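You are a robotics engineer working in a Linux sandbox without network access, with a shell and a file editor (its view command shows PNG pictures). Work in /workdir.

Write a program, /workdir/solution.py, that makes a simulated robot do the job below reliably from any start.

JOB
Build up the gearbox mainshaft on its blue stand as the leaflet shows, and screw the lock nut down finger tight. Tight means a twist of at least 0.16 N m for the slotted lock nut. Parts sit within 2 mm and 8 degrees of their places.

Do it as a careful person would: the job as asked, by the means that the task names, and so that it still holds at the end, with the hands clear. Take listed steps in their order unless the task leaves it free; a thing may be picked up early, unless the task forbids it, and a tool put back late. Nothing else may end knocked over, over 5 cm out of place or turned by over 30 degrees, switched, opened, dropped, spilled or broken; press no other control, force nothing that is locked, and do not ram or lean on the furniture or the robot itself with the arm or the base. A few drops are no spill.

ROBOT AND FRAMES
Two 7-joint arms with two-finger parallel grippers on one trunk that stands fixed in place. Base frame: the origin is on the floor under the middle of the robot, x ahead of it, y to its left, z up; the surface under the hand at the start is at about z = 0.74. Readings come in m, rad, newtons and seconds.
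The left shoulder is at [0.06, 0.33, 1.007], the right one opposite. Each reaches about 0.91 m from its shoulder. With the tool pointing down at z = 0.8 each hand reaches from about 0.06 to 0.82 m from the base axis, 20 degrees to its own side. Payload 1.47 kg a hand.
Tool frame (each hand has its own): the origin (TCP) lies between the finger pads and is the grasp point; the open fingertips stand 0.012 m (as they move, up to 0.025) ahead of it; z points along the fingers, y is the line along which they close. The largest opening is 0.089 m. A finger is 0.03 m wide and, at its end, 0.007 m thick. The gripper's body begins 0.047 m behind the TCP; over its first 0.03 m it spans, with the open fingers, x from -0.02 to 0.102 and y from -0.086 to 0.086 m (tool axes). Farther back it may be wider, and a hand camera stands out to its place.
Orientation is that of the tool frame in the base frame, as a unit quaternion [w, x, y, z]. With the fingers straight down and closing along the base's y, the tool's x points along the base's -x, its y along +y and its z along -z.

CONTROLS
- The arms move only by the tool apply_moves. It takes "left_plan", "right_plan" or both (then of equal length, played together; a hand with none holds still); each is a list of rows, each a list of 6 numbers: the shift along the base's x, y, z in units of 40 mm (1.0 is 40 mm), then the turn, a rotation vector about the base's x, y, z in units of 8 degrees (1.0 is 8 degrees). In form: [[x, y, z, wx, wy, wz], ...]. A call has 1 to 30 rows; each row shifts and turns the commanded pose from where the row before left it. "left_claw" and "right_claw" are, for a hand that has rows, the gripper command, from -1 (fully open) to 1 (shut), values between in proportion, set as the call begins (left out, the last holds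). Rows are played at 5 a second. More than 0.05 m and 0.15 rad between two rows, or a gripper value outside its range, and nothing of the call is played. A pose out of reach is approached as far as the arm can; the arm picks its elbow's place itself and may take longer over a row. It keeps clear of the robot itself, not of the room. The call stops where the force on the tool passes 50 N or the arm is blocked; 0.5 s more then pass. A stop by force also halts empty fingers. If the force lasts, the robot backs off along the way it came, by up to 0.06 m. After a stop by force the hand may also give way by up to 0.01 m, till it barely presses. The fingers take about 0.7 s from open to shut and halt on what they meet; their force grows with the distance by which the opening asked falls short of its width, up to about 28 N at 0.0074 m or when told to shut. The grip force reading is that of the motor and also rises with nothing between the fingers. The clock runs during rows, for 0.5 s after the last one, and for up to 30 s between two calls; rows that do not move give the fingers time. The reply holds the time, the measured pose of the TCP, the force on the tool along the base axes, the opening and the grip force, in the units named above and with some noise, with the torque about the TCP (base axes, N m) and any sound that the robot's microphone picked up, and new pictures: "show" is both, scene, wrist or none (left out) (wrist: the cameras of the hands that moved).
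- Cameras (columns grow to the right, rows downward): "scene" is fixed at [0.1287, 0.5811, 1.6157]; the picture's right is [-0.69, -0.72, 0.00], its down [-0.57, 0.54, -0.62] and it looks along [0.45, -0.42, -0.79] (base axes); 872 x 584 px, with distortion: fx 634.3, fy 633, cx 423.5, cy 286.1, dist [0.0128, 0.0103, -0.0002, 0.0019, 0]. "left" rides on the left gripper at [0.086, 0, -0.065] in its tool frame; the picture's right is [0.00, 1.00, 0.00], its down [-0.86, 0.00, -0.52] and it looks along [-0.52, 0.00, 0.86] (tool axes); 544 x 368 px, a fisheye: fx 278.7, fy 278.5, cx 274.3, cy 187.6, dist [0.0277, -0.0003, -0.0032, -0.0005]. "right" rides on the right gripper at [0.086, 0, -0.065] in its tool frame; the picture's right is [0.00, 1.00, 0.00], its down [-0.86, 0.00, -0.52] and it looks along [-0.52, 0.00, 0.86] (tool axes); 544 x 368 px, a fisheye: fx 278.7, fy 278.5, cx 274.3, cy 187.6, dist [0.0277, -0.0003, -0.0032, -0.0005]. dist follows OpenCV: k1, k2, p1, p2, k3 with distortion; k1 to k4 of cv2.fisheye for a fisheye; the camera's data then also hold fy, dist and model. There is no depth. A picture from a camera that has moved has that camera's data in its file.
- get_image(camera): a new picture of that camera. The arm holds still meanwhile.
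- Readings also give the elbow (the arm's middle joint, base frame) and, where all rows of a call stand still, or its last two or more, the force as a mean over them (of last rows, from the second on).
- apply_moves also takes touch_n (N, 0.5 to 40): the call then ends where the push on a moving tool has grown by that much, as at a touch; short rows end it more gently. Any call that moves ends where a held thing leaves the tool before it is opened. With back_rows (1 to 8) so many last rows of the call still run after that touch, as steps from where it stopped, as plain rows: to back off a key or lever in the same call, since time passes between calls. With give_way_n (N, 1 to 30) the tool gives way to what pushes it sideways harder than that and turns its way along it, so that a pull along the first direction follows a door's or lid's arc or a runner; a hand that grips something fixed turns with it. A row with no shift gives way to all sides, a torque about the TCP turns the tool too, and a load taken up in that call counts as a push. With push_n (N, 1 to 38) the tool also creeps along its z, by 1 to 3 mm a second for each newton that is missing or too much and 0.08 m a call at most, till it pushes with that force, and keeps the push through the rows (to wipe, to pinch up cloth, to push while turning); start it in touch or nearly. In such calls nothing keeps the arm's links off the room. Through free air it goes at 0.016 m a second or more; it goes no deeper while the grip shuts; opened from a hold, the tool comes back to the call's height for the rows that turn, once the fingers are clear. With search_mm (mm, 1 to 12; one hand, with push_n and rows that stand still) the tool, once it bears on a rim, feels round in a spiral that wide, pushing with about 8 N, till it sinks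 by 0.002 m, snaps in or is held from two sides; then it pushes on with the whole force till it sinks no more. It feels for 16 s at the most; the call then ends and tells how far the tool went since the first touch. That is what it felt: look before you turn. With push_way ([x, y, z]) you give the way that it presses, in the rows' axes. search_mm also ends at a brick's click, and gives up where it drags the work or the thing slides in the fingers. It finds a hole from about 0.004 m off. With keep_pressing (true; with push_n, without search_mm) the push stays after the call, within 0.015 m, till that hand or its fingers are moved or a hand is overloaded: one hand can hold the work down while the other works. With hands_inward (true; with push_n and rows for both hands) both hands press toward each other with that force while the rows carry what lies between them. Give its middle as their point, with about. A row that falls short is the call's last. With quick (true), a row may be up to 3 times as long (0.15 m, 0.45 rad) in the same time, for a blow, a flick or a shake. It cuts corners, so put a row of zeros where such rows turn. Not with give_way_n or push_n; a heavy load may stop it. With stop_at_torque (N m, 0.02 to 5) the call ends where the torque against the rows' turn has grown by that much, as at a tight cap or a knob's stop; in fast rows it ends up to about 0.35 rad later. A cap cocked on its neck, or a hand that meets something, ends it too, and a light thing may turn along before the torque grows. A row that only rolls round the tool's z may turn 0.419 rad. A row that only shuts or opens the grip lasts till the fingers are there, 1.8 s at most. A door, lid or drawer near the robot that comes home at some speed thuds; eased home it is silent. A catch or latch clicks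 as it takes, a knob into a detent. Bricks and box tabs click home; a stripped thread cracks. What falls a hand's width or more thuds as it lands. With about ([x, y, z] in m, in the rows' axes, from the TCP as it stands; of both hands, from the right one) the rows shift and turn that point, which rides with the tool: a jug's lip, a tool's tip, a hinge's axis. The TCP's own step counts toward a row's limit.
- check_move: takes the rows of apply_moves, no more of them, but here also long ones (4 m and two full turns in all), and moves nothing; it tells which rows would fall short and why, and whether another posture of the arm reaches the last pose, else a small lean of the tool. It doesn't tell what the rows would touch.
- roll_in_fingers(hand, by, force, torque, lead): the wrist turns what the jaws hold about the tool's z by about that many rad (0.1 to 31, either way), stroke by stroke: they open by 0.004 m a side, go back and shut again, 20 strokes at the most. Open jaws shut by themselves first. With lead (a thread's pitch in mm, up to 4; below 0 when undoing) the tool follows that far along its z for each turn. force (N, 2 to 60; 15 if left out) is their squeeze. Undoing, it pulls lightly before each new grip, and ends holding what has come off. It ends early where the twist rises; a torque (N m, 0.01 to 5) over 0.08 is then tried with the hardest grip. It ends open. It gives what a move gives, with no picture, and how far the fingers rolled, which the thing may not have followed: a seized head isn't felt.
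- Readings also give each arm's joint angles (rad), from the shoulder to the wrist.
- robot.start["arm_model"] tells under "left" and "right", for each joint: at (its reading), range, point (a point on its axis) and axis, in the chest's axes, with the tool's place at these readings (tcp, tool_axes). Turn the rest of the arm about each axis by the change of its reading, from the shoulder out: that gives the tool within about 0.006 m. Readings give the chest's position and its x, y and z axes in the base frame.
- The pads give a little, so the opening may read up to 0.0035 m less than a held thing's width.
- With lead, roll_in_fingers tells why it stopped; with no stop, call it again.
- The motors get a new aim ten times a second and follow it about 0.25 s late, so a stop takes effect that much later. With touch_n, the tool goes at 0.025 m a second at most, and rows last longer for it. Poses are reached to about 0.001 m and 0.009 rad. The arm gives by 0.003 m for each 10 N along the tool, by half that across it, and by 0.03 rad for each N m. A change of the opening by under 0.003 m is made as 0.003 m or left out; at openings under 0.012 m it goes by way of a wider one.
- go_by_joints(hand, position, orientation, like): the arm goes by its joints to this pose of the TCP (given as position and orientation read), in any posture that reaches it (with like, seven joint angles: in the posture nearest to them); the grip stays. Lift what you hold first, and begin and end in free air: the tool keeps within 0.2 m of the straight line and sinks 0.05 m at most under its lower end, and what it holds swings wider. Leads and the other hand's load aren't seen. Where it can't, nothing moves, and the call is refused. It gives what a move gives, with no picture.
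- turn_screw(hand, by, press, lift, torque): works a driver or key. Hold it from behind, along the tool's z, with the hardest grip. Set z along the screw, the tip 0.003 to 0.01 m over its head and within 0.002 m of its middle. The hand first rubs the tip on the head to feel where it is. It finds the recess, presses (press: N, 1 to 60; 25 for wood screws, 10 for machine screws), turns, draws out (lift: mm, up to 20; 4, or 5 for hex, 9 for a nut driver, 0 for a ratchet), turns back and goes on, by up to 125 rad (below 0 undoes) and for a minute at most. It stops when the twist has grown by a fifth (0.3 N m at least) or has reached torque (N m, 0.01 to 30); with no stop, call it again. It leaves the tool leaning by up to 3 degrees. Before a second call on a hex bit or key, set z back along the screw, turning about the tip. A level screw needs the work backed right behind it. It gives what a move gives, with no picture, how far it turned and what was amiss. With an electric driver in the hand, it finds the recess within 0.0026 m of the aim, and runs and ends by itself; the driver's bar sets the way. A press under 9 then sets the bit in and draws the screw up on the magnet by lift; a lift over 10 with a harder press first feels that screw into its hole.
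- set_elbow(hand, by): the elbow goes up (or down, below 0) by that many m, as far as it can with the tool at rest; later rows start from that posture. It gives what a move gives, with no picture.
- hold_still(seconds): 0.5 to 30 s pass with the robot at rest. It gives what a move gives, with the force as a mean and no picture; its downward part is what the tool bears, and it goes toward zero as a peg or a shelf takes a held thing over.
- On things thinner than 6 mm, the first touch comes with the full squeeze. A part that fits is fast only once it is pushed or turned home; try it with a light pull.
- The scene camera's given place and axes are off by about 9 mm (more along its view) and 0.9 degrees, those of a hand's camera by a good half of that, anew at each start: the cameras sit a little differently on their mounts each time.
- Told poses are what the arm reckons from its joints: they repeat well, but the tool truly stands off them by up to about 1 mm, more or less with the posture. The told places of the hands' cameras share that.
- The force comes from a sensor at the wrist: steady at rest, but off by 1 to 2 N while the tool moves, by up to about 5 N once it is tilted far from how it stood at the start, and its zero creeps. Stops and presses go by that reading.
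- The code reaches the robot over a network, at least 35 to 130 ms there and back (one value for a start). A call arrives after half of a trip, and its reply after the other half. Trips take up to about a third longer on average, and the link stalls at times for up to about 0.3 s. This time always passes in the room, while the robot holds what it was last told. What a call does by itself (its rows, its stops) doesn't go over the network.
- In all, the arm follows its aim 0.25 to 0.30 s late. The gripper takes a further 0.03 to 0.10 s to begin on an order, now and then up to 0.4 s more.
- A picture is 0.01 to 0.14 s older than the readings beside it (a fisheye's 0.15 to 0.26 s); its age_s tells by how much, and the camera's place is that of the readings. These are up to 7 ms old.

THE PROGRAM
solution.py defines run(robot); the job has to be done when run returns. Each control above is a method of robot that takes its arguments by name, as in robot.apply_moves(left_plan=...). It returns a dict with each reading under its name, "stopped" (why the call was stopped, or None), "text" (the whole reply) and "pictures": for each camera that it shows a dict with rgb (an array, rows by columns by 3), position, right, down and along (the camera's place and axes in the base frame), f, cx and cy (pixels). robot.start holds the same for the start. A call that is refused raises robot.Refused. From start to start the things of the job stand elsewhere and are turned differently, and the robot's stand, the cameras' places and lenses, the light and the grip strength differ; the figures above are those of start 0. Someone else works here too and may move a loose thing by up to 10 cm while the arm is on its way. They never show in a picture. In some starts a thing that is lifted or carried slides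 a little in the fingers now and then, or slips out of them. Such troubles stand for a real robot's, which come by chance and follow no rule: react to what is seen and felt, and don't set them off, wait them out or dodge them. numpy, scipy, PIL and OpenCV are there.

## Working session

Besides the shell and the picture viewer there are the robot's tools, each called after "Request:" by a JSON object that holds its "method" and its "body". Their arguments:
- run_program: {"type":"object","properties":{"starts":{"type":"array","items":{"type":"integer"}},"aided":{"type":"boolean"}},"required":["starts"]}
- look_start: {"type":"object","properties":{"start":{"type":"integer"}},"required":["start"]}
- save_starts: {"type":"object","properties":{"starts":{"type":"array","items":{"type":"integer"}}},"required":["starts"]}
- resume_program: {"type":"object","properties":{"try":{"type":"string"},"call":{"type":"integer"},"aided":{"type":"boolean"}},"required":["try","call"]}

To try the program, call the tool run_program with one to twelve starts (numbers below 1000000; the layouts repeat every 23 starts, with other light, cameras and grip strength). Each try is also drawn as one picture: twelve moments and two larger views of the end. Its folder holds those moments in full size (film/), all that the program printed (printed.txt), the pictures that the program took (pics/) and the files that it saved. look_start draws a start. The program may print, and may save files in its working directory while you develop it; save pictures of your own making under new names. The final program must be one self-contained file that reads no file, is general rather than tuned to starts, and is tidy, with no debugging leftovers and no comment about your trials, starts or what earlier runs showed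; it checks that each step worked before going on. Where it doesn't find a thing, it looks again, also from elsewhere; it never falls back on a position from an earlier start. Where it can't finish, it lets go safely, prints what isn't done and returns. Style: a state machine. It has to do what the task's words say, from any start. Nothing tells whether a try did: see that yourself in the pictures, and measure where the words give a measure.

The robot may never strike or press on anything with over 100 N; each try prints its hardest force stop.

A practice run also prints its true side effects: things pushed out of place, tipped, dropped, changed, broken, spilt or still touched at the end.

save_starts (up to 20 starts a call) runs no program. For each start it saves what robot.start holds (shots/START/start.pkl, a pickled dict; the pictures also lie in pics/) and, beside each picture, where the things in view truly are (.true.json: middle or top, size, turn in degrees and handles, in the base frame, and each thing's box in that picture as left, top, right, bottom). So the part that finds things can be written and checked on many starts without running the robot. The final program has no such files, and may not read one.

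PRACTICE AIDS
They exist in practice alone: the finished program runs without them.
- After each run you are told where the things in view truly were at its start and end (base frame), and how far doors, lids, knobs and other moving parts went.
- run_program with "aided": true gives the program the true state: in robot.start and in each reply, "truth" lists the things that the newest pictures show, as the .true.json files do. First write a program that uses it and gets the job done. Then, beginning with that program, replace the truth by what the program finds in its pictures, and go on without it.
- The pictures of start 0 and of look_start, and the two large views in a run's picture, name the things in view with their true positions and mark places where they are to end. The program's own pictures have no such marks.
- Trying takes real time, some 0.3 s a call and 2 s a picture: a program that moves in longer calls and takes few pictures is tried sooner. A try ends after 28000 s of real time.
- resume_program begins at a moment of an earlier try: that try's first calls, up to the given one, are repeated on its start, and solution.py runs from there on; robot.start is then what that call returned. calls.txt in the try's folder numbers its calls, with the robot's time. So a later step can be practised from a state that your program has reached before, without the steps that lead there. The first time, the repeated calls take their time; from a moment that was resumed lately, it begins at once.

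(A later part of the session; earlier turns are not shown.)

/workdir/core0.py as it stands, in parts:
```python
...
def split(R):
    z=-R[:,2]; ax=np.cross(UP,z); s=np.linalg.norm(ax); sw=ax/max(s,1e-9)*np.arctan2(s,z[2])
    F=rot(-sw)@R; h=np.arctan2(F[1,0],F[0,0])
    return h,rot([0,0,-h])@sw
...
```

Request:
{"method": "run_program", "body": {"starts": [324,325,326,327,328,329,330,331,332,333,334,337]}}

```text
start 324: the program ran to its end; ended at 1361 s after 845 calls; force stops 0; side effects: none; picture: runs/047_start324/film.png
truly, at the start (base frame, m): bronze thrust washer middle [0.617, -0.1, 0.759], turned -100.0 degrees; large needle bearing middle [0.738, 0.16, 0.753], turned -77.0 degrees; large gear middle [0.671, 0.454, 0.761], turned 103.0 degrees; brass synchro ring middle [0.714, -0.026, 0.761], turned -100.0 degrees; splined hub middle [0.526, 0.179, 0.748], turned -88.0 degrees; grooved sleeve middle [0.472, 0.344, 0.756], turned 165.0 degrees; brass synchro ring middle [0.698, -0.115, 0.761], turned -100.0 degrees; small needle bearing middle [0.658, 0.019, 0.76], turned 146.0 degrees; medium gear middle [0.367, 0.38, 0.752], turned 93.0 degrees; black spacer middle [0.616, -0.164, 0.752], turned -1.0 degrees; small gear middle [0.771, 0.469, 0.757], turned -38.0 degrees; ball bearing middle [0.436, 0.143, 0.746], turned -37.0 degrees; steel washer middle [0.484, -0.076, 0.759], turned -100.0 degrees; slotted lock nut middle [0.63, 0.245, 0.746], turned 18.0 degrees
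truly, at the end (base frame, m): large gear middle [0.64, 0.177, 0.8], turned 69.0 degrees; grooved sleeve middle [0.64, 0.177, 0.821], turned -152.0 degrees; brass synchro ring middle [0.64, 0.177, 0.832], turned -113.0 degrees; medium gear middle [0.64, 0.177, 0.841], turned 103.0 degrees; black spacer middle [0.64, 0.177, 0.86], turned 6.0 degrees; small gear middle [0.64, 0.177, 0.877], turned -58.0 degrees; ball bearing middle [0.64, 0.177, 0.892], turned 9.0 degrees; steel washer middle [0.64, 0.177, 0.899], turned -55.0 degrees; slotted lock nut middle [0.64, 0.177, 0.907], turned 10.0 degrees; parts board middle [0.635, 0.377, 0.751], turned -90.0 degrees
bronze thrust washer: +0.0 mm from its seat
large needle bearing: -0.5 mm from its seat
large gear: the large gear slipped out of the fingers
large gear: -0.3 mm from its seat
brass synchro ring: -0.6 mm from its seat
splined hub: +0.0 mm from its seat
grooved sleeve: it is not where it was seen
grooved sleeve: -0.4 mm from its seat
brass synchro ring: -0.3 mm from its seat
small needle bearing: -0.2 mm from its seat
medium gear: +0.1 mm from its seat
black spacer: -0.0 mm from its seat
small gear: +0.5 mm from its seat
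ball bearing: +0.4 mm from its seat
steel washer: +0.2 mm from its seat
slotted lock nut: +9.9 mm from its seat
slotted lock nut: +0.8 mm from its seat
The mainshaft is built up and the lock nut is tight.

start 325: the program ran to its end; ended at 1132 s after 718 calls; force stops 0; side effects: none; picture: runs/047_start325/film.png
truly, at the start (base frame, m): bronze thrust washer middle [0.66, -0.068, 0.759], turned -90.0 degrees; large needle bearing middle [0.416, 0.133, 0.753], turned 128.0 degrees; large gear middle [0.768, 0.474, 0.759], turned 97.0 degrees; brass synchro ring middle [0.743, 0.022, 0.761], turned -90.0 degrees; splined hub middle [0.491, 0.194, 0.748], turned 95.0 degrees; grooved sleeve middle [0.735, 0.204, 0.75], turned 113.0 degrees; brass synchro ring middle [0.743, -0.068, 0.761], turned -90.0 degrees; small needle bearing middle [0.552, 0.198, 0.752], turned 170.0 degrees; medium gear middle [0.587, 0.548, 0.752], turned 172.0 degrees; black spacer middle [0.702, -0.161, 0.747], turned -108.0 degrees; small gear middle [0.472, 0.268, 0.756], turned 150.0 degrees; ball bearing middle [0.585, -0.104, 0.754], turned -2.0 degrees; steel washer middle [0.525, -0.068, 0.759], turned -90.0 degrees; slotted lock nut middle [0.615, 0.348, 0.754], turned -170.0 degrees
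truly, at the end (base frame, m): large gear middle [0.64, 0.177, 0.8], turned 49.0 degrees; grooved sleeve middle [0.64, 0.177, 0.821], turned 112.0 degrees; brass synchro ring middle [0.64, 0.177, 0.832], turned 145.0 degrees; medium gear middle [0.64, 0.177, 0.841], turned 99.0 degrees; black spacer middle [0.64, 0.177, 0.86], turned -124.0 degrees; small gear middle [0.64, 0.177, 0.877], turned -178.0 degrees; ball bearing middle [0.64, 0.177, 0.892], turned 40.0 degrees; steel washer middle [0.64, 0.177, 0.899], turned -43.0 degrees; slotted lock nut middle [0.64, 0.177, 0.907], turned 179.0 degrees; parts board middle [0.611, 0.374, 0.751], turned -89.0 degrees
bronze thrust washer: +0.1 mm from its seat
large needle bearing: -0.3 mm from its seat
large gear: +0.1 mm from its seat
brass synchro ring: -0.3 mm from its seat
splined hub: +0.2 mm from its seat
grooved sleeve: -0.5 mm from its seat
brass synchro ring: -0.3 mm from its seat
small needle bearing: -0.1 mm from its seat
medium gear: -0.0 mm from its seat
black spacer: -0.0 mm from its seat
small gear: +0.2 mm from its seat
ball bearing: +0.3 mm from its seat
steel washer: +0.3 mm from its seat
slotted lock nut: +9.9 mm from its seat
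slotted lock nut: +0.8 mm from its seat
The mainshaft is built up and the lock nut is tight.

start 326: the program ran to its end; ended at 1128 s after 717 calls; force stops 0; side effects: none; picture: runs/047_start326/film.png
truly, at the start (base frame, m): bronze thrust washer middle [0.53, -0.125, 0.759], turned -93.0 degrees; large needle bearing middle [0.452, 0.141, 0.753], turned -167.0 degrees; large gear middle [0.545, 0.167, 0.753], turned 94.0 degrees; brass synchro ring middle [0.617, -0.039, 0.761], turned -93.0 degrees; splined hub middle [0.471, 0.376, 0.753], turned -88.0 degrees; grooved sleeve middle [0.766, 0.121, 0.75], turned 125.0 degrees; brass synchro ring middle [0.613, -0.129, 0.761], turned -93.0 degrees; small needle bearing middle [0.374, 0.017, 0.76], turned 35.0 degrees; medium gear middle [0.656, 0.464, 0.752], turned 25.0 degrees; black spacer middle [0.434, -0.039, 0.755], turned 26.0 degrees; small gear middle [0.526, 0.457, 0.749], turned 134.0 degrees; ball bearing middle [0.627, -0.263, 0.746], turned -11.0 degrees; steel washer middle [0.395, -0.118, 0.759], turned -93.0 degrees; slotted lock nut middle [0.764, 0.462, 0.746], turned -18.0 degrees; parts board middle [0.507, -0.079, 0.751], turned -93.0 degrees
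truly, at the end (base frame, m): large gear middle [0.64, 0.127, 0.8], turned 49.0 degrees; grooved sleeve middle [0.64, 0.127, 0.821], turned 112.0 degrees; brass synchro ring middle [0.64, 0.127, 0.832], turned -112.0 degrees; medium gear middle [0.64, 0.127, 0.841], turned -30.0 degrees; black spacer middle [0.64, 0.127, 0.86], turned 91.0 degrees; small gear middle [0.64, 0.127, 0.877], turned 118.0 degrees; ball bearing middle [0.64, 0.127, 0.892], turned -9.0 degrees; steel washer middle [0.64, 0.127, 0.899], turned -47.0 degrees; slotted lock nut middle [0.64, 0.127, 0.907], turned -76.0 degrees
bronze thrust washer: +0.0 mm from its seat
large needle bearing: -0.6 mm from its seat
large gear: -0.1 mm from its seat
brass synchro ring: -0.5 mm from its seat
splined hub: +0.1 mm from its seat
grooved sleeve: -0.3 mm from its seat
brass synchro ring: -0.4 mm from its seat
small needle bearing: +0.0 mm from its seat
medium gear: +0.1 mm from its seat
black spacer: -0.2 mm from its seat
small gear: +0.2 mm from its seat
ball bearing: +0.4 mm from its seat
steel washer: +0.3 mm from its seat
slotted lock nut: +9.9 mm from its seat
slotted lock nut: +1.1 mm from its seat
The mainshaft is built up and the lock nut is tight.

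start 327: the program ran to its end; ended at 1681 s after 1135 calls; force stops 0; side effects: none; picture: runs/047_start327/film.png
truly, at the start (base frame, m): bronze thrust washer middle [0.66, -0.168, 0.759], turned -90.0 degrees; large needle bearing middle [0.397, 0.101, 0.753], turned -140.0 degrees; large gear middle [0.742, 0.253, 0.761], turned 96.0 degrees; brass synchro ring middle [0.743, -0.078, 0.761], turned -90.0 degrees; splined hub middle [0.494, 0.062, 0.748], turned -11.0 degrees; grooved sleeve middle [0.746, 0.158, 0.755], turned 45.0 degrees; brass synchro ring middle [0.743, -0.168, 0.761], turned -90.0 degrees; small needle bearing middle [0.727, 0.032, 0.752], turned 159.0 degrees; medium gear middle [0.61, 0.437, 0.752], turned 169.0 degrees; black spacer middle [0.614, 0.004, 0.747], turned -116.0 degrees; small gear middle [0.412, 0.217, 0.749], turned -125.0 degrees; ball bearing middle [0.749, -0.272, 0.746], turned -47.0 degrees; steel washer middle [0.525, -0.168, 0.759], turned -90.0 degrees; slotted lock nut middle [0.653, 0.246, 0.754], turned 33.0 degrees
truly, at the end (base frame, m): large gear middle [0.64, 0.077, 0.8], turned 90.0 degrees; grooved sleeve middle [0.64, 0.077, 0.821], turned 51.0 degrees; brass synchro ring middle [0.64, 0.077, 0.832], turned -114.0 degrees; medium gear middle [0.64, 0.077, 0.841], turned -175.0 degrees; black spacer middle [0.64, 0.077, 0.86], turned 95.0 degrees; small gear middle [0.64, 0.077, 0.877], turned -58.0 degrees; ball bearing middle [0.64, 0.077, 0.892], turned -107.0 degrees; steel washer middle [0.64, 0.077, 0.899], turned -71.0 degrees; slotted lock nut middle [0.64, 0.077, 0.907], turned -159.0 degrees
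bronze thrust washer: -0.2 mm from its seat
large needle bearing: -0.4 mm from its seat
large gear: the fingers did not close on it
large gear: -0.3 mm from its seat
brass synchro ring: -0.8 mm from its seat
splined hub: -0.3 mm from its seat
grooved sleeve: -0.9 mm from its seat
brass synchro ring: -1.1 mm from its seat
small needle bearing: -0.5 mm from its seat
medium gear: the medium gear slipped out of the fingers
medium gear: -0.2 mm from its seat
black spacer: +0.1 mm from its seat
small gear: the small gear slipped out of the fingers
small gear: -0.2 mm from its seat
ball bearing: the ball bearing slipped out of the fingers
ball bearing: +0.0 mm from its seat
steel washer: -0.2 mm from its seat
slotted lock nut: the slotted lock nut slipped out of the fingers
slotted lock nut: +9.6 mm from its seat
slotted lock nut: +0.6 mm from its seat
The mainshaft is built up and the lock nut is tight.

start 328: the program ran to its end; ended at 1137 s after 713 calls; force stops 0; side effects: none; picture: runs/047_start328/film.png
truly, at the start (base frame, m): bronze thrust washer middle [0.612, -0.171, 0.759], turned -92.0 degrees; large needle bearing middle [0.703, -0.276, 0.753], turned -24.0 degrees; large gear middle [0.674, 0.334, 0.761], turned 69.0 degrees; brass synchro ring middle [0.697, -0.084, 0.761], turned -92.0 degrees; splined hub middle [0.622, 0.462, 0.748], turned 164.0 degrees; grooved sleeve middle [0.527, 0.058, 0.75], turned 33.0 degrees; brass synchro ring middle [0.695, -0.174, 0.761], turned -92.0 degrees; small needle bearing middle [0.559, -0.049, 0.76], turned 72.0 degrees; medium gear middle [0.578, 0.309, 0.76], turned 36.0 degrees; black spacer middle [0.746, 0.132, 0.747], turned -103.0 degrees; small gear middle [0.627,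 0.17, 0.755], turned 130.0 degrees; ball bearing middle [0.755, 0.049, 0.746], turned 57.0 degrees; steel washer middle [0.477, -0.167, 0.759], turned -92.0 degrees; slotted lock nut middle [0.468, 0.18, 0.746], turned 143.0 degrees
truly, at the end (base frame, m): large gear middle [0.64, 0.077, 0.8], turned 44.0 degrees; grooved sleeve middle [0.64, 0.077, 0.821], turned 52.0 degrees; brass synchro ring middle [0.64, 0.077, 0.832], turned 179.0 degrees; medium gear middle [0.64, 0.077, 0.841], turned 27.0 degrees; black spacer middle [0.64, 0.077, 0.86], turned -98.0 degrees; small gear middle [0.64, 0.077, 0.877], turned 180.0 degrees; ball bearing middle [0.64, 0.077, 0.892], turned 90.0 degrees; steel washer middle [0.64, 0.078, 0.899], turned -74.0 degrees; slotted lock nut middle [0.64, 0.077, 0.907], turned -132.0 degrees
bronze thrust washer: +0.0 mm from its seat
large needle bearing: -0.6 mm from its seat
large gear: -0.4 mm from its seat
brass synchro ring: -0.4 mm from its seat
splined hub: +0.0 mm from its seat
grooved sleeve: -0.6 mm from its seat
brass synchro ring: -0.2 mm from its seat
small needle bearing: -0.3 mm from its seat
medium gear: -0.1 mm from its seat
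black spacer: +0.1 mm from its seat
small gear: +0.3 mm from its seat
ball bearing: +0.3 mm from its seat
steel washer: +0.2 mm from its seat
slotted lock nut: +10.1 mm from its seat
slotted lock nut: +0.7 mm from its seat
The mainshaft is built up and the lock nut is tight.

start 329: the program ran to its end; ended at 1240 s after 786 calls; force stops 0; side effects: none; picture: runs/047_start329/film.png
truly, at the start (base frame, m): bronze thrust washer middle [0.676, -0.086, 0.759], turned -88.0 degrees; large needle bearing middle [0.63, -0.154, 0.757], turned 173.0 degrees; large gear middle [0.706, 0.538, 0.758], turned 66.0 degrees; brass synchro ring middle [0.755, 0.007, 0.761], turned -88.0 degrees; splined hub middle [0.751, 0.228, 0.748], turned -39.0 degrees; grooved sleeve middle [0.645, 0.247, 0.757], turned -84.0 degrees; brass synchro ring middle [0.759, -0.083, 0.761], turned -88.0 degrees; small needle bearing middle [0.553, 0.122, 0.752], turned -164.0 degrees; medium gear middle [0.578, 0.396, 0.76], turned 77.0 degrees; black spacer middle [0.343, 0.065, 0.747], turned -150.0 degrees; small gear middle [0.536, 0.2, 0.749], turned -29.0 degrees; ball bearing middle [0.442, 0.154, 0.746], turned -7.0 degrees; steel washer middle [0.541, -0.091, 0.759], turned -88.0 degrees; slotted lock nut middle [0.727, 0.159, 0.746], turned 76.0 degrees
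truly, at the end (base frame, m): large gear middle [0.64, 0.178, 0.8], turned -25.0 degrees; grooved sleeve middle [0.64, 0.177, 0.821], turned -89.0 degrees; brass synchro ring middle [0.64, 0.177, 0.832], turned -125.0 degrees; medium gear middle [0.64, 0.177, 0.841], turned 85.0 degrees; black spacer middle [0.64, 0.177, 0.86], turned -99.0 degrees; small gear middle [0.64, 0.177, 0.877], turned 2.0 degrees; ball bearing middle [0.64, 0.177, 0.892], turned 32.0 degrees; steel washer middle [0.64, 0.177, 0.899], turned -63.0 degrees; slotted lock nut middle [0.64, 0.177, 0.907], turned 67.0 degrees; parts board middle [0.553, 0.416, 0.751], turned -79.0 degrees
bronze thrust washer: -0.0 mm from its seat
large needle bearing: -0.4 mm from its seat
large gear: -0.3 mm from its seat
brass synchro ring: -0.7 mm from its seat
splined hub: +0.0 mm from its seat
grooved sleeve: the grooved sleeve slipped out of the fingers
grooved sleeve: -0.5 mm from its seat
brass synchro ring: -0.8 mm from its seat
small needle bearing: -0.4 mm from its seat
medium gear: -0.1 mm from its seat
black spacer: -0.1 mm from its seat
small gear: +0.2 mm from its seat
ball bearing: +0.2 mm from its seat
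steel washer: -0.0 mm from its seat
slotted lock nut: +9.7 mm from its seat
slotted lock nut: +1.1 mm from its seat
The mainshaft is built up and the lock nut is tight.

start 330: the program ran to its end; ended at 1107 s after 692 calls; force stops 0; side effects: none; picture: runs/047_start330/film.png
truly, at the start (base frame, m): bronze thrust washer middle [0.66, 0.032, 0.759], turned -90.0 degrees; large needle bearing middle [0.334, 0.13, 0.753], turned -88.0 degrees; large gear middle [0.438, 0.497, 0.753], turned 130.0 degrees; brass synchro ring middle [0.743, 0.122, 0.761], turned -90.0 degrees; splined hub middle [0.663, 0.554, 0.756], turned -175.0 degrees; grooved sleeve middle [0.546, 0.251, 0.75], turned 39.0 degrees; brass synchro ring middle [0.743, 0.032, 0.761], turned -90.0 degrees; small needle bearing middle [0.41, 0.196, 0.752], turned 162.0 degrees; medium gear middle [0.439, 0.366, 0.752], turned -11.0 degrees; black spacer middle [0.787, -0.049, 0.747], turned 11.0 degrees; small gear middle [0.769, 0.259, 0.749], turned 7.0 degrees; ball bearing middle [0.427, 0.278, 0.746], turned 10.0 degrees; steel washer middle [0.525, 0.032, 0.759], turned -90.0 degrees; slotted lock nut middle [0.725, 0.349, 0.746], turned 90.0 degrees; yellow hose middle [0.558, -0.243, 0.743]
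truly, at the end (base frame, m): large gear middle [0.64, 0.277, 0.8], turned 68.0 degrees; grooved sleeve middle [0.64, 0.277, 0.821], turned 8.0 degrees; brass synchro ring middle [0.64, 0.277, 0.832], turned -141.0 degrees; medium gear middle [0.64, 0.277, 0.841], turned 4.0 degrees; black spacer middle [0.64, 0.277, 0.86], turned -23.0 degrees; small gear middle [0.64, 0.277, 0.877], turned 2.0 degrees; ball bearing middle [0.64, 0.277, 0.892], turned 47.0 degrees; steel washer middle [0.64, 0.277, 0.899], turned -53.0 degrees; slotted lock nut middle [0.64, 0.277, 0.907], turned 72.0 degrees
bronze thrust washer: -0.0 mm from its seat
large needle bearing: -0.5 mm from its seat
large gear: -0.1 mm from its seat
brass synchro ring: -0.8 mm from its seat
splined hub: +0.0 mm from its seat
grooved sleeve: -0.5 mm from its seat
brass synchro ring: -0.5 mm from its seat
small needle bearing: -0.3 mm from its seat
medium gear: +0.1 mm from its seat
black spacer: +0.1 mm from its seat
small gear: +0.2 mm from its seat
ball bearing: +0.3 mm from its seat
steel washer: +0.3 mm from its seat
slotted lock nut: +9.7 mm from its seat
slotted lock nut: +1.0 mm from its seat
The mainshaft is built up and the lock nut is tight.

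start 331: the program ran to its end; ended at 1323 s after 827 calls; force stops 0; side effects: none; picture: runs/047_start331/film.png
truly, at the start (base frame, m): bronze thrust washer middle [0.66, -0.118, 0.759], turned -90.0 degrees; large needle bearing middle [0.534, 0.056, 0.753], turned -140.0 degrees; large gear middle [0.765, 0.412, 0.761], turned 40.0 degrees; brass synchro ring middle [0.743, -0.028, 0.761], turned -90.0 degrees; splined hub middle [0.71, 0.157, 0.748], turned -3.0 degrees; grooved sleeve middle [0.555, 0.491, 0.75], turned -21.0 degrees; brass synchro ring middle [0.743, -0.118, 0.761], turned -90.0 degrees; small needle bearing middle [0.77, 0.088, 0.752], turned -108.0 degrees; medium gear middle [0.5, 0.165, 0.752], turned -90.0 degrees; black spacer middle [0.384, 0.044, 0.747], turned -152.0 degrees; small gear middle [0.505, 0.396, 0.757], turned 95.0 degrees; ball bearing middle [0.404, -0.085, 0.746], turned 136.0 degrees; steel washer middle [0.525, -0.118, 0.759], turned -90.0 degrees; slotted lock nut middle [0.461, 0.28, 0.746], turned 116.0 degrees
truly, at the end (base frame, m): large gear middle [0.64, 0.127, 0.8], turned 2.0 degrees; grooved sleeve middle [0.64, 0.127, 0.821], turned -71.0 degrees; brass synchro ring middle [0.64, 0.127, 0.832], turned 163.0 degrees; medium gear middle [0.64, 0.127, 0.841], turned -79.0 degrees; black spacer middle [0.64, 0.127, 0.86], turned -111.0 degrees; small gear middle [0.64, 0.127, 0.877], turned 122.0 degrees; ball bearing middle [0.64, 0.127, 0.892], turned -156.0 degrees; steel washer middle [0.64, 0.127, 0.9], turned -89.0 degrees; slotted lock nut middle [0.64, 0.127, 0.907], turned -168.0 degrees
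bronze thrust washer: it is not where it was seen
bronze thrust washer: -0.2 mm from its seat
large needle bearing: -0.5 mm from its seat
large gear: -0.3 mm from its seat
brass synchro ring: -0.8 mm from its seat
splined hub: -0.0 mm from its seat
grooved sleeve: -0.4 mm from its seat
brass synchro ring: -0.5 mm from its seat
small needle bearing: -0.3 mm from its seat
medium gear: -0.0 mm from its seat
black spacer: -0.1 mm from its seat
small gear: +0.2 mm from its seat
ball bearing: +0.3 mm from its seat
steel washer: +0.0 mm from its seat
slotted lock nut: +9.8 mm from its seat
slotted lock nut: +1.0 mm from its seat
The mainshaft is built up and the lock nut is tight.

start 332: the program ran to its end; ended at 1229 s after 794 calls; force stops 0; side effects: none; picture: runs/047_start332/film.png
truly, at the start (base frame, m): bronze thrust washer middle [0.61, -0.115, 0.759], turned -98.0 degrees; large needle bearing middle [0.657, 0.086, 0.753], turned 95.0 degrees; large gear middle [0.846, 0.46, 0.753], turned 85.0 degrees; brass synchro ring middle [0.704, -0.037, 0.761], turned -98.0 degrees; splined hub middle [0.61, 0.285, 0.756], turned -176.0 degrees; grooved sleeve middle [0.617, 0.384, 0.758], turned -34.0 degrees; brass synchro ring middle [0.692, -0.126, 0.761], turned -98.0 degrees; small needle bearing middle [0.438, 0.117, 0.752], turned 99.0 degrees; medium gear middle [0.576, 0.166, 0.757], turned 75.0 degrees; black spacer middle [0.808, -0.164, 0.747], turned 159.0 degrees; small gear middle [0.434, 0.351, 0.749], turned 34.0 degrees; ball bearing middle [0.773, 0.126, 0.746], turned 95.0 degrees; steel washer middle [0.476, -0.096, 0.759], turned -98.0 degrees; slotted lock nut middle [0.536, 0.432, 0.754], turned 15.0 degrees
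truly, at the end (base frame, m): large gear middle [0.641, 0.177, 0.8], turned 24.0 degrees; grooved sleeve middle [0.64, 0.177, 0.821], turned -8.0 degrees; brass synchro ring middle [0.64, 0.177, 0.832], turned -111.0 degrees; medium gear middle [0.64, 0.177, 0.841], turned -37.0 degrees; black spacer middle [0.64, 0.177, 0.86], turned 61.0 degrees; small gear middle [0.64, 0.177, 0.877], turned 62.0 degrees; ball bearing middle [0.64, 0.177, 0.892], turned -13.0 degrees; steel washer middle [0.64, 0.177, 0.899], turned -43.0 degrees; slotted lock nut middle [0.64, 0.177, 0.907], turned 9.0 degrees; parts board middle [0.635, 0.377, 0.751], turned -90.0 degrees
bronze thrust washer: -0.0 mm from its seat
large needle bearing: -0.7 mm from its seat
large gear: -0.4 mm from its seat
brass synchro ring: -0.6 mm from its seat
splined hub: -0.3 mm from its seat
grooved sleeve: -0.6 mm from its seat
brass synchro ring: -0.5 mm from its seat
small needle bearing: -0.6 mm from its seat
medium gear: -0.2 mm from its seat
black spacer: the black spacer slipped out of the fingers
black spacer: +0.1 mm from its seat
small gear: +0.2 mm from its seat
ball bearing: +0.3 mm from its seat
steel washer: +0.1 mm from its seat
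slotted lock nut: +9.8 mm from its seat
slotted lock nut: +0.9 mm from its seat
The mainshaft is built up and the lock nut is tight.

start 333: the program ran to its end; ended at 1309 s after 809 calls; force stops 0; side effects: none; picture: runs/047_start333/film.png
truly, at the start (base frame, m): bronze thrust washer middle [0.673, -0.165, 0.759], turned -90.0 degrees; large needle bearing middle [0.564, 0.061, 0.756], turned -94.0 degrees; large gear middle [0.747, 0.056, 0.753], turned -180.0 degrees; brass synchro ring middle [0.756, -0.075, 0.761], turned -90.0 degrees; splined hub middle [0.624, 0.242, 0.756], turned 135.0 degrees; grooved sleeve middle [0.57, 0.453, 0.75], turned -53.0 degrees; brass synchro ring middle [0.756, -0.165, 0.761], turned -90.0 degrees; small needle bearing middle [0.535, -0.013, 0.756], turned -128.0 degrees; medium gear middle [0.52, 0.291, 0.76], turned -122.0 degrees; black spacer middle [0.531, 0.09, 0.747], turned -113.0 degrees; small gear middle [0.459, 0.04, 0.749], turned -94.0 degrees; ball bearing middle [0.411, -0.132, 0.746], turned -80.0 degrees; steel washer middle [0.538, -0.165, 0.759], turned -90.0 degrees; slotted lock nut middle [0.509, 0.148, 0.754], turned -170.0 degrees
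truly, at the end (base frame, m): large gear middle [0.64, 0.077, 0.8], turned -171.0 degrees; grooved sleeve middle [0.64, 0.077, 0.821], turned -90.0 degrees; brass synchro ring middle [0.64, 0.077, 0.832], turned -135.0 degrees; medium gear middle [0.64, 0.077, 0.841], turned -105.0 degrees; black spacer middle [0.64, 0.077, 0.86], turned -91.0 degrees; small gear middle [0.64, 0.077, 0.877], turned -58.0 degrees; ball bearing middle [0.64, 0.077, 0.892], turned -20.0 degrees; steel washer middle [0.64, 0.078, 0.899], turned -78.0 degrees; slotted lock nut middle [0.64, 0.077, 0.907], turned -128.0 degrees
bronze thrust washer: it has moved
bronze thrust washer: -0.2 mm from its seat
large needle bearing: -0.5 mm from its seat
large gear: -0.2 mm from its seat
brass synchro ring: -0.6 mm from its seat
splined hub: -0.4 mm from its seat
grooved sleeve: -0.8 mm from its seat
brass synchro ring: the brass synchro ring slipped out of the fingers
brass synchro ring: +0.6 mm from its seat
small needle bearing: -0.3 mm from its seat
medium gear: -0.1 mm from its seat
black spacer: -0.3 mm from its seat
small gear: +0.2 mm from its seat
ball bearing: +0.0 mm from its seat
steel washer: -0.3 mm from its seat
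slotted lock nut: +9.6 mm from its seat
slotted lock nut: +0.6 mm from its seat
The mainshaft is built up and the lock nut is tight.

start 334: the program ran to its end; ended at 1272 s after 848 calls; force stops 1, the hardest at 50 N; side effects: none; picture: runs/047_start334/film.png
truly, at the start (base frame, m): bronze thrust washer middle [0.665, -0.023, 0.759], turned -87.0 degrees; large needle bearing middle [0.609, -0.087, 0.758], turned -117.0 degrees; large gear middle [0.762, 0.446, 0.761], turned 97.0 degrees; brass synchro ring middle [0.744, 0.071, 0.761], turned -87.0 degrees; splined hub middle [0.65, 0.31, 0.753], turned 26.0 degrees; grooved sleeve middle [0.724, 0.585, 0.75], turned -55.0 degrees; brass synchro ring middle [0.748, -0.019, 0.761], turned -87.0 degrees; small needle bearing middle [0.462, 0.2, 0.752], turned -125.0 degrees; medium gear middle [0.497, 0.545, 0.753], turned -47.0 degrees; black spacer middle [0.526, 0.261, 0.747], turned -104.0 degrees; small gear middle [0.567, 0.352, 0.757], turned 101.0 degrees; ball bearing middle [0.744, 0.201, 0.746], turned 115.0 degrees; steel washer middle [0.53, -0.029, 0.759], turned -87.0 degrees; slotted lock nut middle [0.452, 0.311, 0.746], turned 27.0 degrees
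truly, at the end (base frame, m): large gear middle [0.64, 0.227, 0.8], turned 67.0 degrees; grooved sleeve middle [0.64, 0.227, 0.821], turned -128.0 degrees; brass synchro ring middle [0.64, 0.227, 0.832], turned 137.0 degrees; medium gear middle [0.64, 0.227, 0.841], turned -128.0 degrees; black spacer middle [0.64, 0.227, 0.86], turned -97.0 degrees; small gear middle [0.64, 0.227, 0.877], turned 118.0 degrees; ball bearing middle [0.64, 0.227, 0.892], turned -32.0 degrees; steel washer middle [0.64, 0.227, 0.899], turned -41.0 degrees; slotted lock nut middle [0.64, 0.227, 0.907], turned 44.0 degrees
bronze thrust washer: +0.1 mm from its seat
large needle bearing: -0.6 mm from its seat
large gear: -0.2 mm from its seat
brass synchro ring: -0.4 mm from its seat
splined hub: -0.1 mm from its seat
grooved sleeve: -0.6 mm from its seat
brass synchro ring: -0.6 mm from its seat
small needle bearing: -0.3 mm from its seat
medium gear: -0.1 mm from its seat
black spacer: -0.3 mm from its seat
small gear: the small gear slipped out of the fingers
small gear: the fingers met something on their way down
small gear: +0.2 mm from its seat
ball bearing: +0.3 mm from its seat
steel washer: +0.2 mm from its seat
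slotted lock nut: +10.0 mm from its seat
slotted lock nut: +0.9 mm from its seat
The mainshaft is built up and the lock nut is tight.

start 337: the program ran to its end; ended at 1286 s after 799 calls; force stops 0; side effects: none; picture: runs/047_start337/film.png
truly, at the start (base frame, m): bronze thrust washer middle [0.652, -0.161, 0.759], turned -90.0 degrees; large needle bearing middle [0.686, -0.254, 0.753], turned 9.0 degrees; large gear middle [0.732, 0.444, 0.753], turned -30.0 degrees; brass synchro ring middle [0.736, -0.071, 0.761], turned -90.0 degrees; splined hub middle [0.41, 0.072, 0.748], turned -47.0 degrees; grooved sleeve middle [0.624, 0.225, 0.758], turned 38.0 degrees; brass synchro ring middle [0.735, -0.161, 0.761], turned -90.0 degrees; small needle bearing middle [0.517, -0.272, 0.752], turned -171.0 degrees; medium gear middle [0.398, 0.175, 0.752], turned -2.0 degrees; black spacer middle [0.587, 0.136, 0.753], turned -157.0 degrees; small gear middle [0.477, 0.373, 0.755], turned -171.0 degrees; ball bearing middle [0.755, 0.115, 0.746], turned -3.0 degrees; steel washer middle [0.517, -0.159, 0.759], turned -90.0 degrees; slotted lock nut middle [0.53, 0.045, 0.746], turned -88.0 degrees
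truly, at the end (base frame, m): large gear middle [0.64, 0.077, 0.8], turned -62.0 degrees; grooved sleeve middle [0.64, 0.077, 0.821], turned 92.0 degrees; brass synchro ring middle [0.64, 0.077, 0.832], turned -172.0 degrees; medium gear middle [0.64, 0.077, 0.841], turned 46.0 degrees; black spacer middle [0.64, 0.077, 0.86], turned 158.0 degrees; small gear middle [0.64, 0.077, 0.877], turned -179.0 degrees; ball bearing middle [0.64, 0.077, 0.892], turned 8.0 degrees; steel washer middle [0.64, 0.077, 0.899], turned -68.0 degrees; slotted lock nut middle [0.64, 0.077, 0.907], turned -72.0 degrees
bronze thrust washer: -0.8 mm from its seat
large needle bearing: -0.6 mm from its seat
large gear: -0.5 mm from its seat
brass synchro ring: -0.7 mm from its seat
splined hub: -0.3 mm from its seat
grooved sleeve: it has moved
grooved sleeve: -0.8 mm from its seat
brass synchro ring: -0.6 mm from its seat
small needle bearing: -0.5 mm from its seat
medium gear: -0.3 mm from its seat
black spacer: -0.5 mm from its seat
small gear: -0.2 mm from its seat
ball bearing: -0.1 mm from its seat
steel washer: -0.4 mm from its seat
slotted lock nut: +9.6 mm from its seat
slotted lock nut: +0.6 mm from its seat
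The mainshaft is built up and the lock nut is tight.
```

```bash
cd /workdir && cmp built.py solution.py && ls runs/047_start334 && grep -n -i -E "force|stop" runs/047_start334/calls.txt | head -20; sed -n 1,5p runs/047_start334/calls.txt | cut -c1-250
```

```text
calls.txt
film
film.png
pics
printed.txt
solution.py
1 1.9 s go_by_joints
2 3.7 s go_by_joints
3 5.5 s go_by_joints
4 6.3 s apply_moves
5 8.2 s go_by_joints
```

View /workdir/runs/047_start334/film.png

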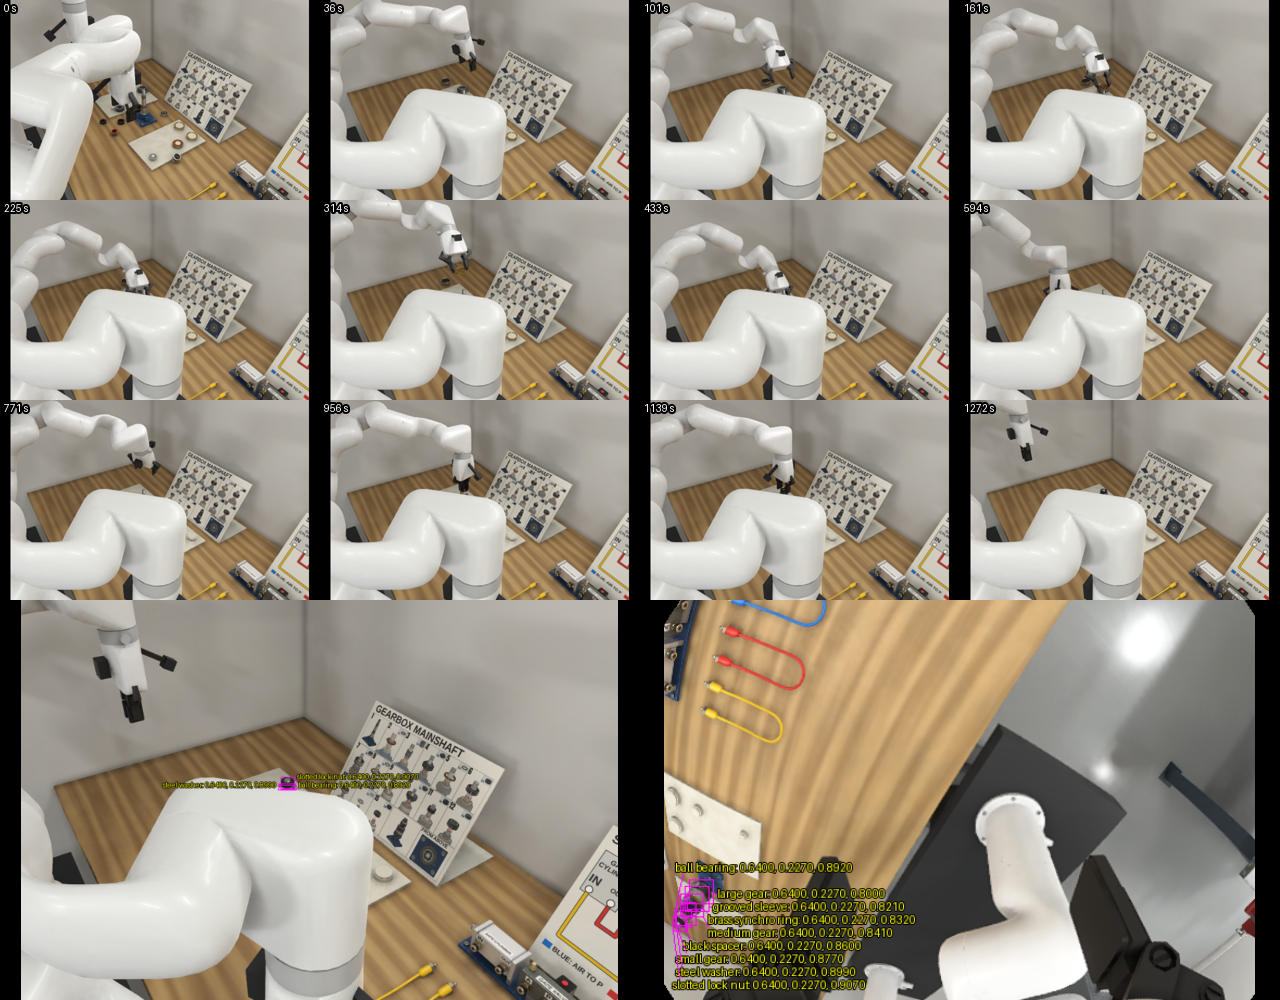

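```bash
cd /workdir && cat dev.py | head -80; cat runs/047_start334/printed.txt | head -30; python3 - <<'E'
L=[l.split() for l in open('runs/047_start334/calls.txt')]
t=0;out=[]
for l in L:
    d=float(l[1])-t;t=float(l[1]);out.append(f"{l[0]}{l[3][0]}{d:.1f}")
print(' '.join(out[520:760]))
E
```

```text
"""Development wrapper: logs calls and compares estimates with the truth (aided runs only)."""
import sys, time, json, pickle, functools, traceback
import built
from built import *
np.set_printoptions(precision=4, suppress=True, linewidth=200)
LOG = open('log.txt', 'w', buffering=1)
def log(*a): print(*a, file=LOG)
class Spy:
    def __init__(s, robot):
        s.r, s.start, s.Refused, s.n, s.truth, s.t, s.np, s.pics = robot, robot.start, robot.Refused, 0, [], 0, 0, []
        s.seen = {}
    def __getattr__(s, name):
        f = getattr(s.r, name)
        def g(**k):
            s.n += 1
            try: r = f(**k)
            except s.Refused as e:
                log(f'  #{s.n} {name} REFUSED {e}'); raise
            if name == 'get_image':
                s.truth = r.get('truth') or []; s.np += 1; s.seen.update({n: [(t['centre'], t.get('tilt'), t.get('yaw')) for t in s.truth if t['name'] == n and 'centre' in t] for n in {t['name'] for t in s.truth}})
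                log(f'  #{s.n} image {k["camera"]} (pic {s.np})'); return r
            s.t = r['t']; side = k.get('hand') or ('right' if 'right_plan' in k else 'left')
            a = {x: y for x, y in k.items() if not x.endswith('_plan') and x not in ('hand', 'like', 'orientation', 'position')}
            pl = k.get(side + '_plan')
            if pl is not None: a['d'] = (np.sum(pl, 0) * [40, 40, 40, 8, 8, 8]).round(1).tolist(); a['n'] = len(pl)
            extra = [f'{x}={r[x]}' for x in r if not x.startswith(("left_", "right_", "chest", "left j", "right j")) and x not in ('t', 'text', 'pictures', 'truth', 'stopped')]
            log(f'  #{s.n} t={s.t:.1f} {side[0]} {name[:6]} {a} -> p={np.array(r[side+"_position"])} w={r[side+"_width"]:.4f} F={np.array(r[side+"_contact_force"])} T={np.array(r[side+"_torque"])}', r['stopped'] or '', *extra)
            return r
        return g
def true_of(spy, name, near):
    c = [t for t in spy.truth if t['name'] == name and 'centre' in t]
    return min(c, key=lambda t: np.linalg.norm(near - t['centre'])) if c else None
def cmp(spy, part):
    t = true_of(spy, part.kind.name, part.middle)
    s = f'{part.kind.name} at {part.middle} tilt {part.tilt/DEG:.1f} score {part.score:.2f}' + ' INV' * (part.kind in UPSIDE_DOWN.values())
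    return s + (f' | err {((part.middle-t["centre"])*1e3).round(1)} true tilt {t["tilt"]} yaw {t["yaw"]}' if t else ' | no truth')
def instrument(spy):
    def wrap(cls, name, after=None, before=None):
        if not hasattr(cls, name): return
        f = getattr(cls, name)
        @functools.wraps(f)
        def g(self, *a, **k):
            if before: before(self, *a)
            try: r = f(self, *a, **k)
            except Trouble as e:
                log(f'!! {name}: {e}'); raise
            if after: after(self, r, *a)
            return r
        setattr(cls, name, g)
    for n in STATES:
        wrap(Job, n, before=lambda j, n=n: log(f'== {n} step {j.step} {j.kind.name} attempts {j.attempts} t={spy.t:.0f} cpu={time.process_time():.0f} real={time.time()-T0:.0f}'))
    wrap(Job, 'measure', lambda j, r, *a: log('   measure', cmp(spy, j.part)))
    wrap(Job, 'look_in_hand', lambda j, r: log('   in hand', cmp(spy, j.left.held.moved(j.left.p, j.left.R)), 'held', j.left.held.middle, j.left.held.axis), lambda j: log('   before ', j.left.held.middle, j.left.held.axis))
    wrap(Job, 'gauge_shaft', lambda j, r: log('   tip', j.tip, 'heading', j.heading / DEG, 'feel', j.feel_error, [t for t in spy.truth if 'shaft' in t['name']][:1]))
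    wrap(Job, 'work_down', lambda j, r, *a: log('   foot over seat', round((j.foot[2] - j.seat) * 1e3, 1), r))
    wrap(Job, 'survey', lambda j, r: [log('   found', p.kind.name, p.middle, round(p.tilt / DEG), round(p.score, 2), 'INV' * (p.kind in UPSIDE_DOWN.values())) for p in j.bench.parts] + [log('   truly', spy.seen.get(j.kind.name))])
    pg = built.plan_grasp
    def plan(*a, **k):
        g = pg(*a, **k)
        log('   grasp', a[0].side, g and f'lean {np.arctan2(g.held.axis[0],-g.held.axis[2])/DEG:.0f} open {g.opening:.3f} cost {g.cost:.2f} p {g.p} y {g.R[:,1].round(2)}'); return g
    built.plan_grasp = plan
STATES = [n for n in 'survey gauge_shaft locate pick drag set_aside turn_over thread press check reseat tighten recover finish give_up'.split()]
T0 = time.time()
def inject(spy):
    import os, random
    plans = json.load(open('/workdir/plans.json')) if os.path.exists('/workdir/plans.json') else {}
    key = ','.join(f'{x:.4f}' for x in spy.start['left_position'] + spy.start['right_position'])
    plan = {int(k): list(v) for k, v in plans.get(key, {}).items()}
    log('plan', plan); rnd = random.Random(key); thread = Job.thread
    def injected(j):
        if j.step == plans.get('stop', {}).get(key): j.set_down(*j.free_place()); log('STOP'); return None
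        if not plan.get(j.step): return thread(j)
        what, h = plan[j.step].pop(0), j.left
        log('** inject', what, j.kind.name)
        if what == 'drop':
            class Done(Exception): pass
            jump, left = h.jump, [rnd.uniform(0.06, 0.16)]
            def cut(*a):
                jump(*a)
                if np.linalg.norm((h.p - j.tip)[:2]) < left[0]: raise Done
bronze thrust washer: +0.1 mm from its seat
large needle bearing: -0.6 mm from its seat
large gear: -0.2 mm from its seat
brass synchro ring: -0.4 mm from its seat
splined hub: -0.1 mm from its seat
grooved sleeve: -0.6 mm from its seat
brass synchro ring: -0.6 mm from its seat
small needle bearing: -0.3 mm from its seat
medium gear: -0.1 mm from its seat
black spacer: -0.3 mm from its seat
small gear: the small gear slipped out of the fingers
small gear: the fingers met something on their way down
small gear: +0.2 mm from its seat
ball bearing: +0.3 mm from its seat
steel washer: +0.2 mm from its seat
slotted lock nut: +10.0 mm from its seat
slotted lock nut: +0.9 mm from its seat
The mainshaft is built up and the lock nut is tight.
521g1.8 522g1.7 523h1.0 524g0.1 525g1.7 526h1.1 527g0.0 528g1.8 529g1.7 530g1.7 531h1.0 532g0.0 533g2.2 534h1.0 535g0.0 536g1.7 537h1.1 538g0.0 539g2.2 540h1.0 541g0.1 542g1.8 543g1.5 544h1.1 545g0.0 546a8.8 547g1.8 548g0.9 549h1.0 550g0.1 551g1.2 552h1.1 553g0.0 554a1.5 555g1.9 556h1.0 557g0.1 558a2.1 559g0.8 560a1.0 561a2.1 562a1.1 563a1.0 564a1.1 565a1.0 566g2.4 567g1.9 568g1.8 569g1.9 570g1.9 571g0.9 572h1.0 573g0.0 574g2.0 575h1.0 576g0.1 577g1.8 578h1.1 579g0.0 580g1.7 581g1.6 582h1.0 583g0.1 584g1.7 585g1.7 586h1.0 587g0.1 588g1.7 589g1.7 590h1.0 591g0.1 592g1.6 593g1.6 594h1.0 595g0.1 596g1.8 597g1.8 598h1.0 599g0.0 600g1.6 601h1.1 602g0.0 603g1.8 604g1.6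 605g1.7 606h1.1 607g0.0 608g1.9 609h1.0 610g0.1 611g1.9 612h1.0 613g0.0 614g1.4 615h1.1 616g0.0 617g1.6 618g1.6 619h1.1 620g0.0 621a10.0 622g2.8 623g1.7 624h1.1 625g0.0 626g1.5 627h1.0 628g0.1 629a2.3 630g1.8 631h1.1 632g0.0 633a2.2 634g0.8 635a1.0 636a0.8 637a2.3 638a1.5 639a2.0 640g1.4 641g1.0 642g0.9 643a1.2 644h1.1 645g0.0 646a0.9 647a2.8 648a1.1 649a1.7 650a1.3 651a1.0 652a1.2 653a1.6 654a0.8 655a0.7 656a0.8 657a1.2 658a2.1 659a1.2 660a1.1 661a1.4 662g1.5 663g0.8 664h1.1 665g0.0 666g2.1 667g1.0 668h1.1 669g0.0 670a1.7 671g2.0 672g1.0 673h1.1 674g0.0 675a1.3 676g3.0 677g1.8 678g2.6 679g1.8 680g1.8 681g1.7 682a1.8 683a0.8 684a0.7 685a2.0 686a1.0 687a2.2 688g2.8 689g1.6 690g1.5 691g1.4 692g1.5 693g1.5 694g1.5 695g1.0 696g1.0 697a1.2 698h1.1 699g0.0 700a0.9 701a0.8 702a0.8 703a1.7 704a1.1 705a1.8 706a1.8 707a1.9 708a1.8 709a1.8 710a1.8 711a1.7 712a1.8 713a1.8 714a1.8 715a1.0 716a0.8 717g2.0 718g1.1 719a1.1 720a1.0 721a1.6 722a1.1 723a1.8 724a1.8 725a2.5 726a1.8 727a1.9 728a2.3 729a1.2 730a0.7 731g1.4 732g1.9 733g0.9 734a0.8 735a1.0 736a0.7 737a2.9 738a1.2 739a1.0 740a1.4 741g2.0 742g1.0 743h1.1 744g0.0 745g2.2 746h1.0 747g0.0 748a2.3 749g1.4 750h1.0 751g0.1 752a1.1 753g0.8 754a1.0 755a0.8 756a2.0 757a1.7 758a2.0 759g1.2 760g1.2
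```

```bash
cd /workdir && cat > solution.py <<'E'
def run(robot):
    print(robot.start["text"][:700])
E
```

```text
(no output)
```

Request:
{"method": "resume_program", "body": {"try": "047_start334", "call": 563}}

```text
start 334: the program ran to its end; ended at 745 s after 0 calls; force stops 1, the hardest at 50 N; side effects: none; picture: runs/048_start334/film.png
truly, at the start (base frame, m): bronze thrust washer middle [0.665, -0.023, 0.759], turned -87.0 degrees; large needle bearing middle [0.609, -0.087, 0.758], turned -117.0 degrees; large gear middle [0.762, 0.446, 0.761], turned 97.0 degrees; brass synchro ring middle [0.744, 0.071, 0.761], turned -87.0 degrees; splined hub middle [0.65, 0.31, 0.753], turned 26.0 degrees; grooved sleeve middle [0.724, 0.585, 0.75], turned -55.0 degrees; brass synchro ring middle [0.748, -0.019, 0.761], turned -87.0 degrees; small needle bearing middle [0.462, 0.2, 0.752], turned -125.0 degrees; medium gear middle [0.497, 0.545, 0.753], turned -47.0 degrees; black spacer middle [0.526, 0.261, 0.747], turned -104.0 degrees; small gear middle [0.567, 0.352, 0.757], turned 101.0 degrees; ball bearing middle [0.744, 0.201, 0.746], turned 115.0 degrees; steel washer middle [0.53, -0.029, 0.759], turned -87.0 degrees; slotted lock nut middle [0.452, 0.311, 0.746], turned 27.0 degrees
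truly, at the end (base frame, m): bronze thrust washer middle [0.64, 0.227, 0.785], turned -124.0 degrees; large needle bearing middle [0.64, 0.227, 0.8], turned -113.0 degrees; large gear middle [0.64, 0.227, 0.8], turned 67.0 degrees; brass synchro ring middle [0.64, 0.227, 0.81], turned 122.0 degrees; splined hub middle [0.64, 0.227, 0.821], turned 62.0 degrees; grooved sleeve middle [0.64, 0.227, 0.821], turned -128.0 degrees; brass synchro ring middle [0.64, 0.227, 0.832], turned 137.0 degrees; small needle bearing middle [0.64, 0.227, 0.841], turned -108.0 degrees; medium gear middle [0.64, 0.227, 0.841], turned -128.0 degrees; black spacer middle [0.64, 0.227, 0.86], turned -97.0 degrees; small gear middle [0.566, 0.351, 0.757], turned 105.0 degrees; ball bearing middle [0.744, 0.201, 0.746], turned 115.0 degrees; steel washer middle [0.53, -0.029, 0.759], turned -87.0 degrees; slotted lock nut middle [0.452, 0.311, 0.746], turned 27.0 degrees; parts board middle [0.64, 0.424, 0.751], turned -89.0 degrees; parts board middle [0.637, 0.021, 0.751], turned -87.0 degrees
t: 745.0
left_position: [0.568, 0.3573, 0.7808]
left_orientation: [-0.34, -0.534, 0.734, -0.248]
left_contact_force: [-0.6, -0.2, 0.5]
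left_mean force: [-0.74, -0.19, 0.72]
left_torque: [0.09, -0.01, -0.01]
left_width: 0.0749
left_grip_force: 0.1
left_joint angles: [-0.4, 0.796, 0.077, 1.562, 0.611, 1.419, -2.512]
left_elbow: [0.288, 0.4219, 1.175]
right_position: [0.2503, -0.4799, 1.1205]
right_orientation: [0.002, 0.866, -0.501, 0.002]
right_contact_force: [0.4, 1.4, -0.4]
right_mean force: [0.33, 1.21, -0.48]
right_torque: [-0.23, 0.06, 0.01]
right_width: 0.0889
right_grip_force: 0.0
right_joint angles: [-0.66, -0.773, -0.003, 2.238, -0.005, 1.674, 0.387]
right_elbow: [-0.0719, -0.228, 1.
```

```bash
cd /workdir && cat > solution.py <<'E'
def run(robot):
    s = robot.start
    print(s["stopped"], s["t"], s["left_position"], s["left_contact_force"], s["left_width"], s["left_elbow"])
    print(s["text"][-500:])
E
cat runs/048_start334/printed.txt | tail -5
```

```text
right_torque: [-0.23, 0.06, 0.01]
right_width: 0.0889
right_grip_force: 0.0
right_joint angles: [-0.66, -0.773, -0.003, 2.238, -0.005, 1.674, 0.387]
right_elbow: [-0.0719, -0.228, 1.
```

Request:
{"method": "resume_program", "body": {"try": "047_start334", "call": 561}}

```text
start 334: the program ran to its end; ended at 743 s after 0 calls; force stops 1, the hardest at 50 N; side effects: ms board l is still touched; picture: runs/049_start334/film.png
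truly, at the start (base frame, m): bronze thrust washer middle [0.665, -0.023, 0.759], turned -87.0 degrees; large needle bearing middle [0.609, -0.087, 0.758], turned -117.0 degrees; large gear middle [0.762, 0.446, 0.761], turned 97.0 degrees; brass synchro ring middle [0.744, 0.071, 0.761], turned -87.0 degrees; splined hub middle [0.65, 0.31, 0.753], turned 26.0 degrees; grooved sleeve middle [0.724, 0.585, 0.75], turned -55.0 degrees; brass synchro ring middle [0.748, -0.019, 0.761], turned -87.0 degrees; small needle bearing middle [0.462, 0.2, 0.752], turned -125.0 degrees; medium gear middle [0.497, 0.545, 0.753], turned -47.0 degrees; black spacer middle [0.526, 0.261, 0.747], turned -104.0 degrees; small gear middle [0.567, 0.352, 0.757], turned 101.0 degrees; ball bearing middle [0.744, 0.201, 0.746], turned 115.0 degrees; steel washer middle [0.53, -0.029, 0.759], turned -87.0 degrees; slotted lock nut middle [0.452, 0.311, 0.746], turned 27.0 degrees
truly, at the end (base frame, m): bronze thrust washer middle [0.64, 0.227, 0.785], turned -124.0 degrees; large needle bearing middle [0.64, 0.227, 0.8], turned -113.0 degrees; large gear middle [0.64, 0.227, 0.8], turned 67.0 degrees; brass synchro ring middle [0.64, 0.227, 0.81], turned 122.0 degrees; splined hub middle [0.64, 0.227, 0.821], turned 62.0 degrees; grooved sleeve middle [0.64, 0.227, 0.821], turned -128.0 degrees; brass synchro ring middle [0.64, 0.227, 0.832], turned 137.0 degrees; small needle bearing middle [0.64, 0.227, 0.841], turned -108.0 degrees; medium gear middle [0.64, 0.227, 0.841], turned -128.0 degrees; black spacer middle [0.64, 0.227, 0.86], turned -97.0 degrees; small gear middle [0.566, 0.351, 0.757], turned 105.0 degrees; ball bearing middle [0.744, 0.201, 0.746], turned 115.0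 degrees; steel washer middle [0.53, -0.029, 0.759], turned -87.0 degrees; slotted lock nut middle [0.452, 0.311, 0.746], turned 27.0 degrees; parts board middle [0.64, 0.424, 0.751], turned -89.0 degrees; parts board middle [0.637, 0.021, 0.751], turned -87.0 degrees
stopped in row 6 (left hand): the force on the tool changed by as much as was asked; the commanded pose now lies on the row's line, as far along as the tool got 742.9 [0.5686, 0.3574, 0.7809] [-0.7, -0.2, 0.8] 0.0627 [0.289, 0.4231, 1.1721]
89
right_grip_force: 0.0
right_joint angles: [-0.66, -0.773, -0.003, 2.238, -0.005, 1.674, 0.387]
right_elbow: [-0.072, -0.2281, 1.2529]
left joints allow a turn about the tool's z of: [1.571, -5.76]
chest position: [-0.0001, -0.0, 1.007]
chest axes: [[1.0, 0.0, 0.0], [0.0, 1.0, 0.0], [0.0, 0.0, 1.0]]
stops so far: 1, the hardest at 50 N
stopped in row 6 (left hand): the force on the tool changed by as much as was asked; the commanded pose now lies on the row's line, as far along as the tool got
```

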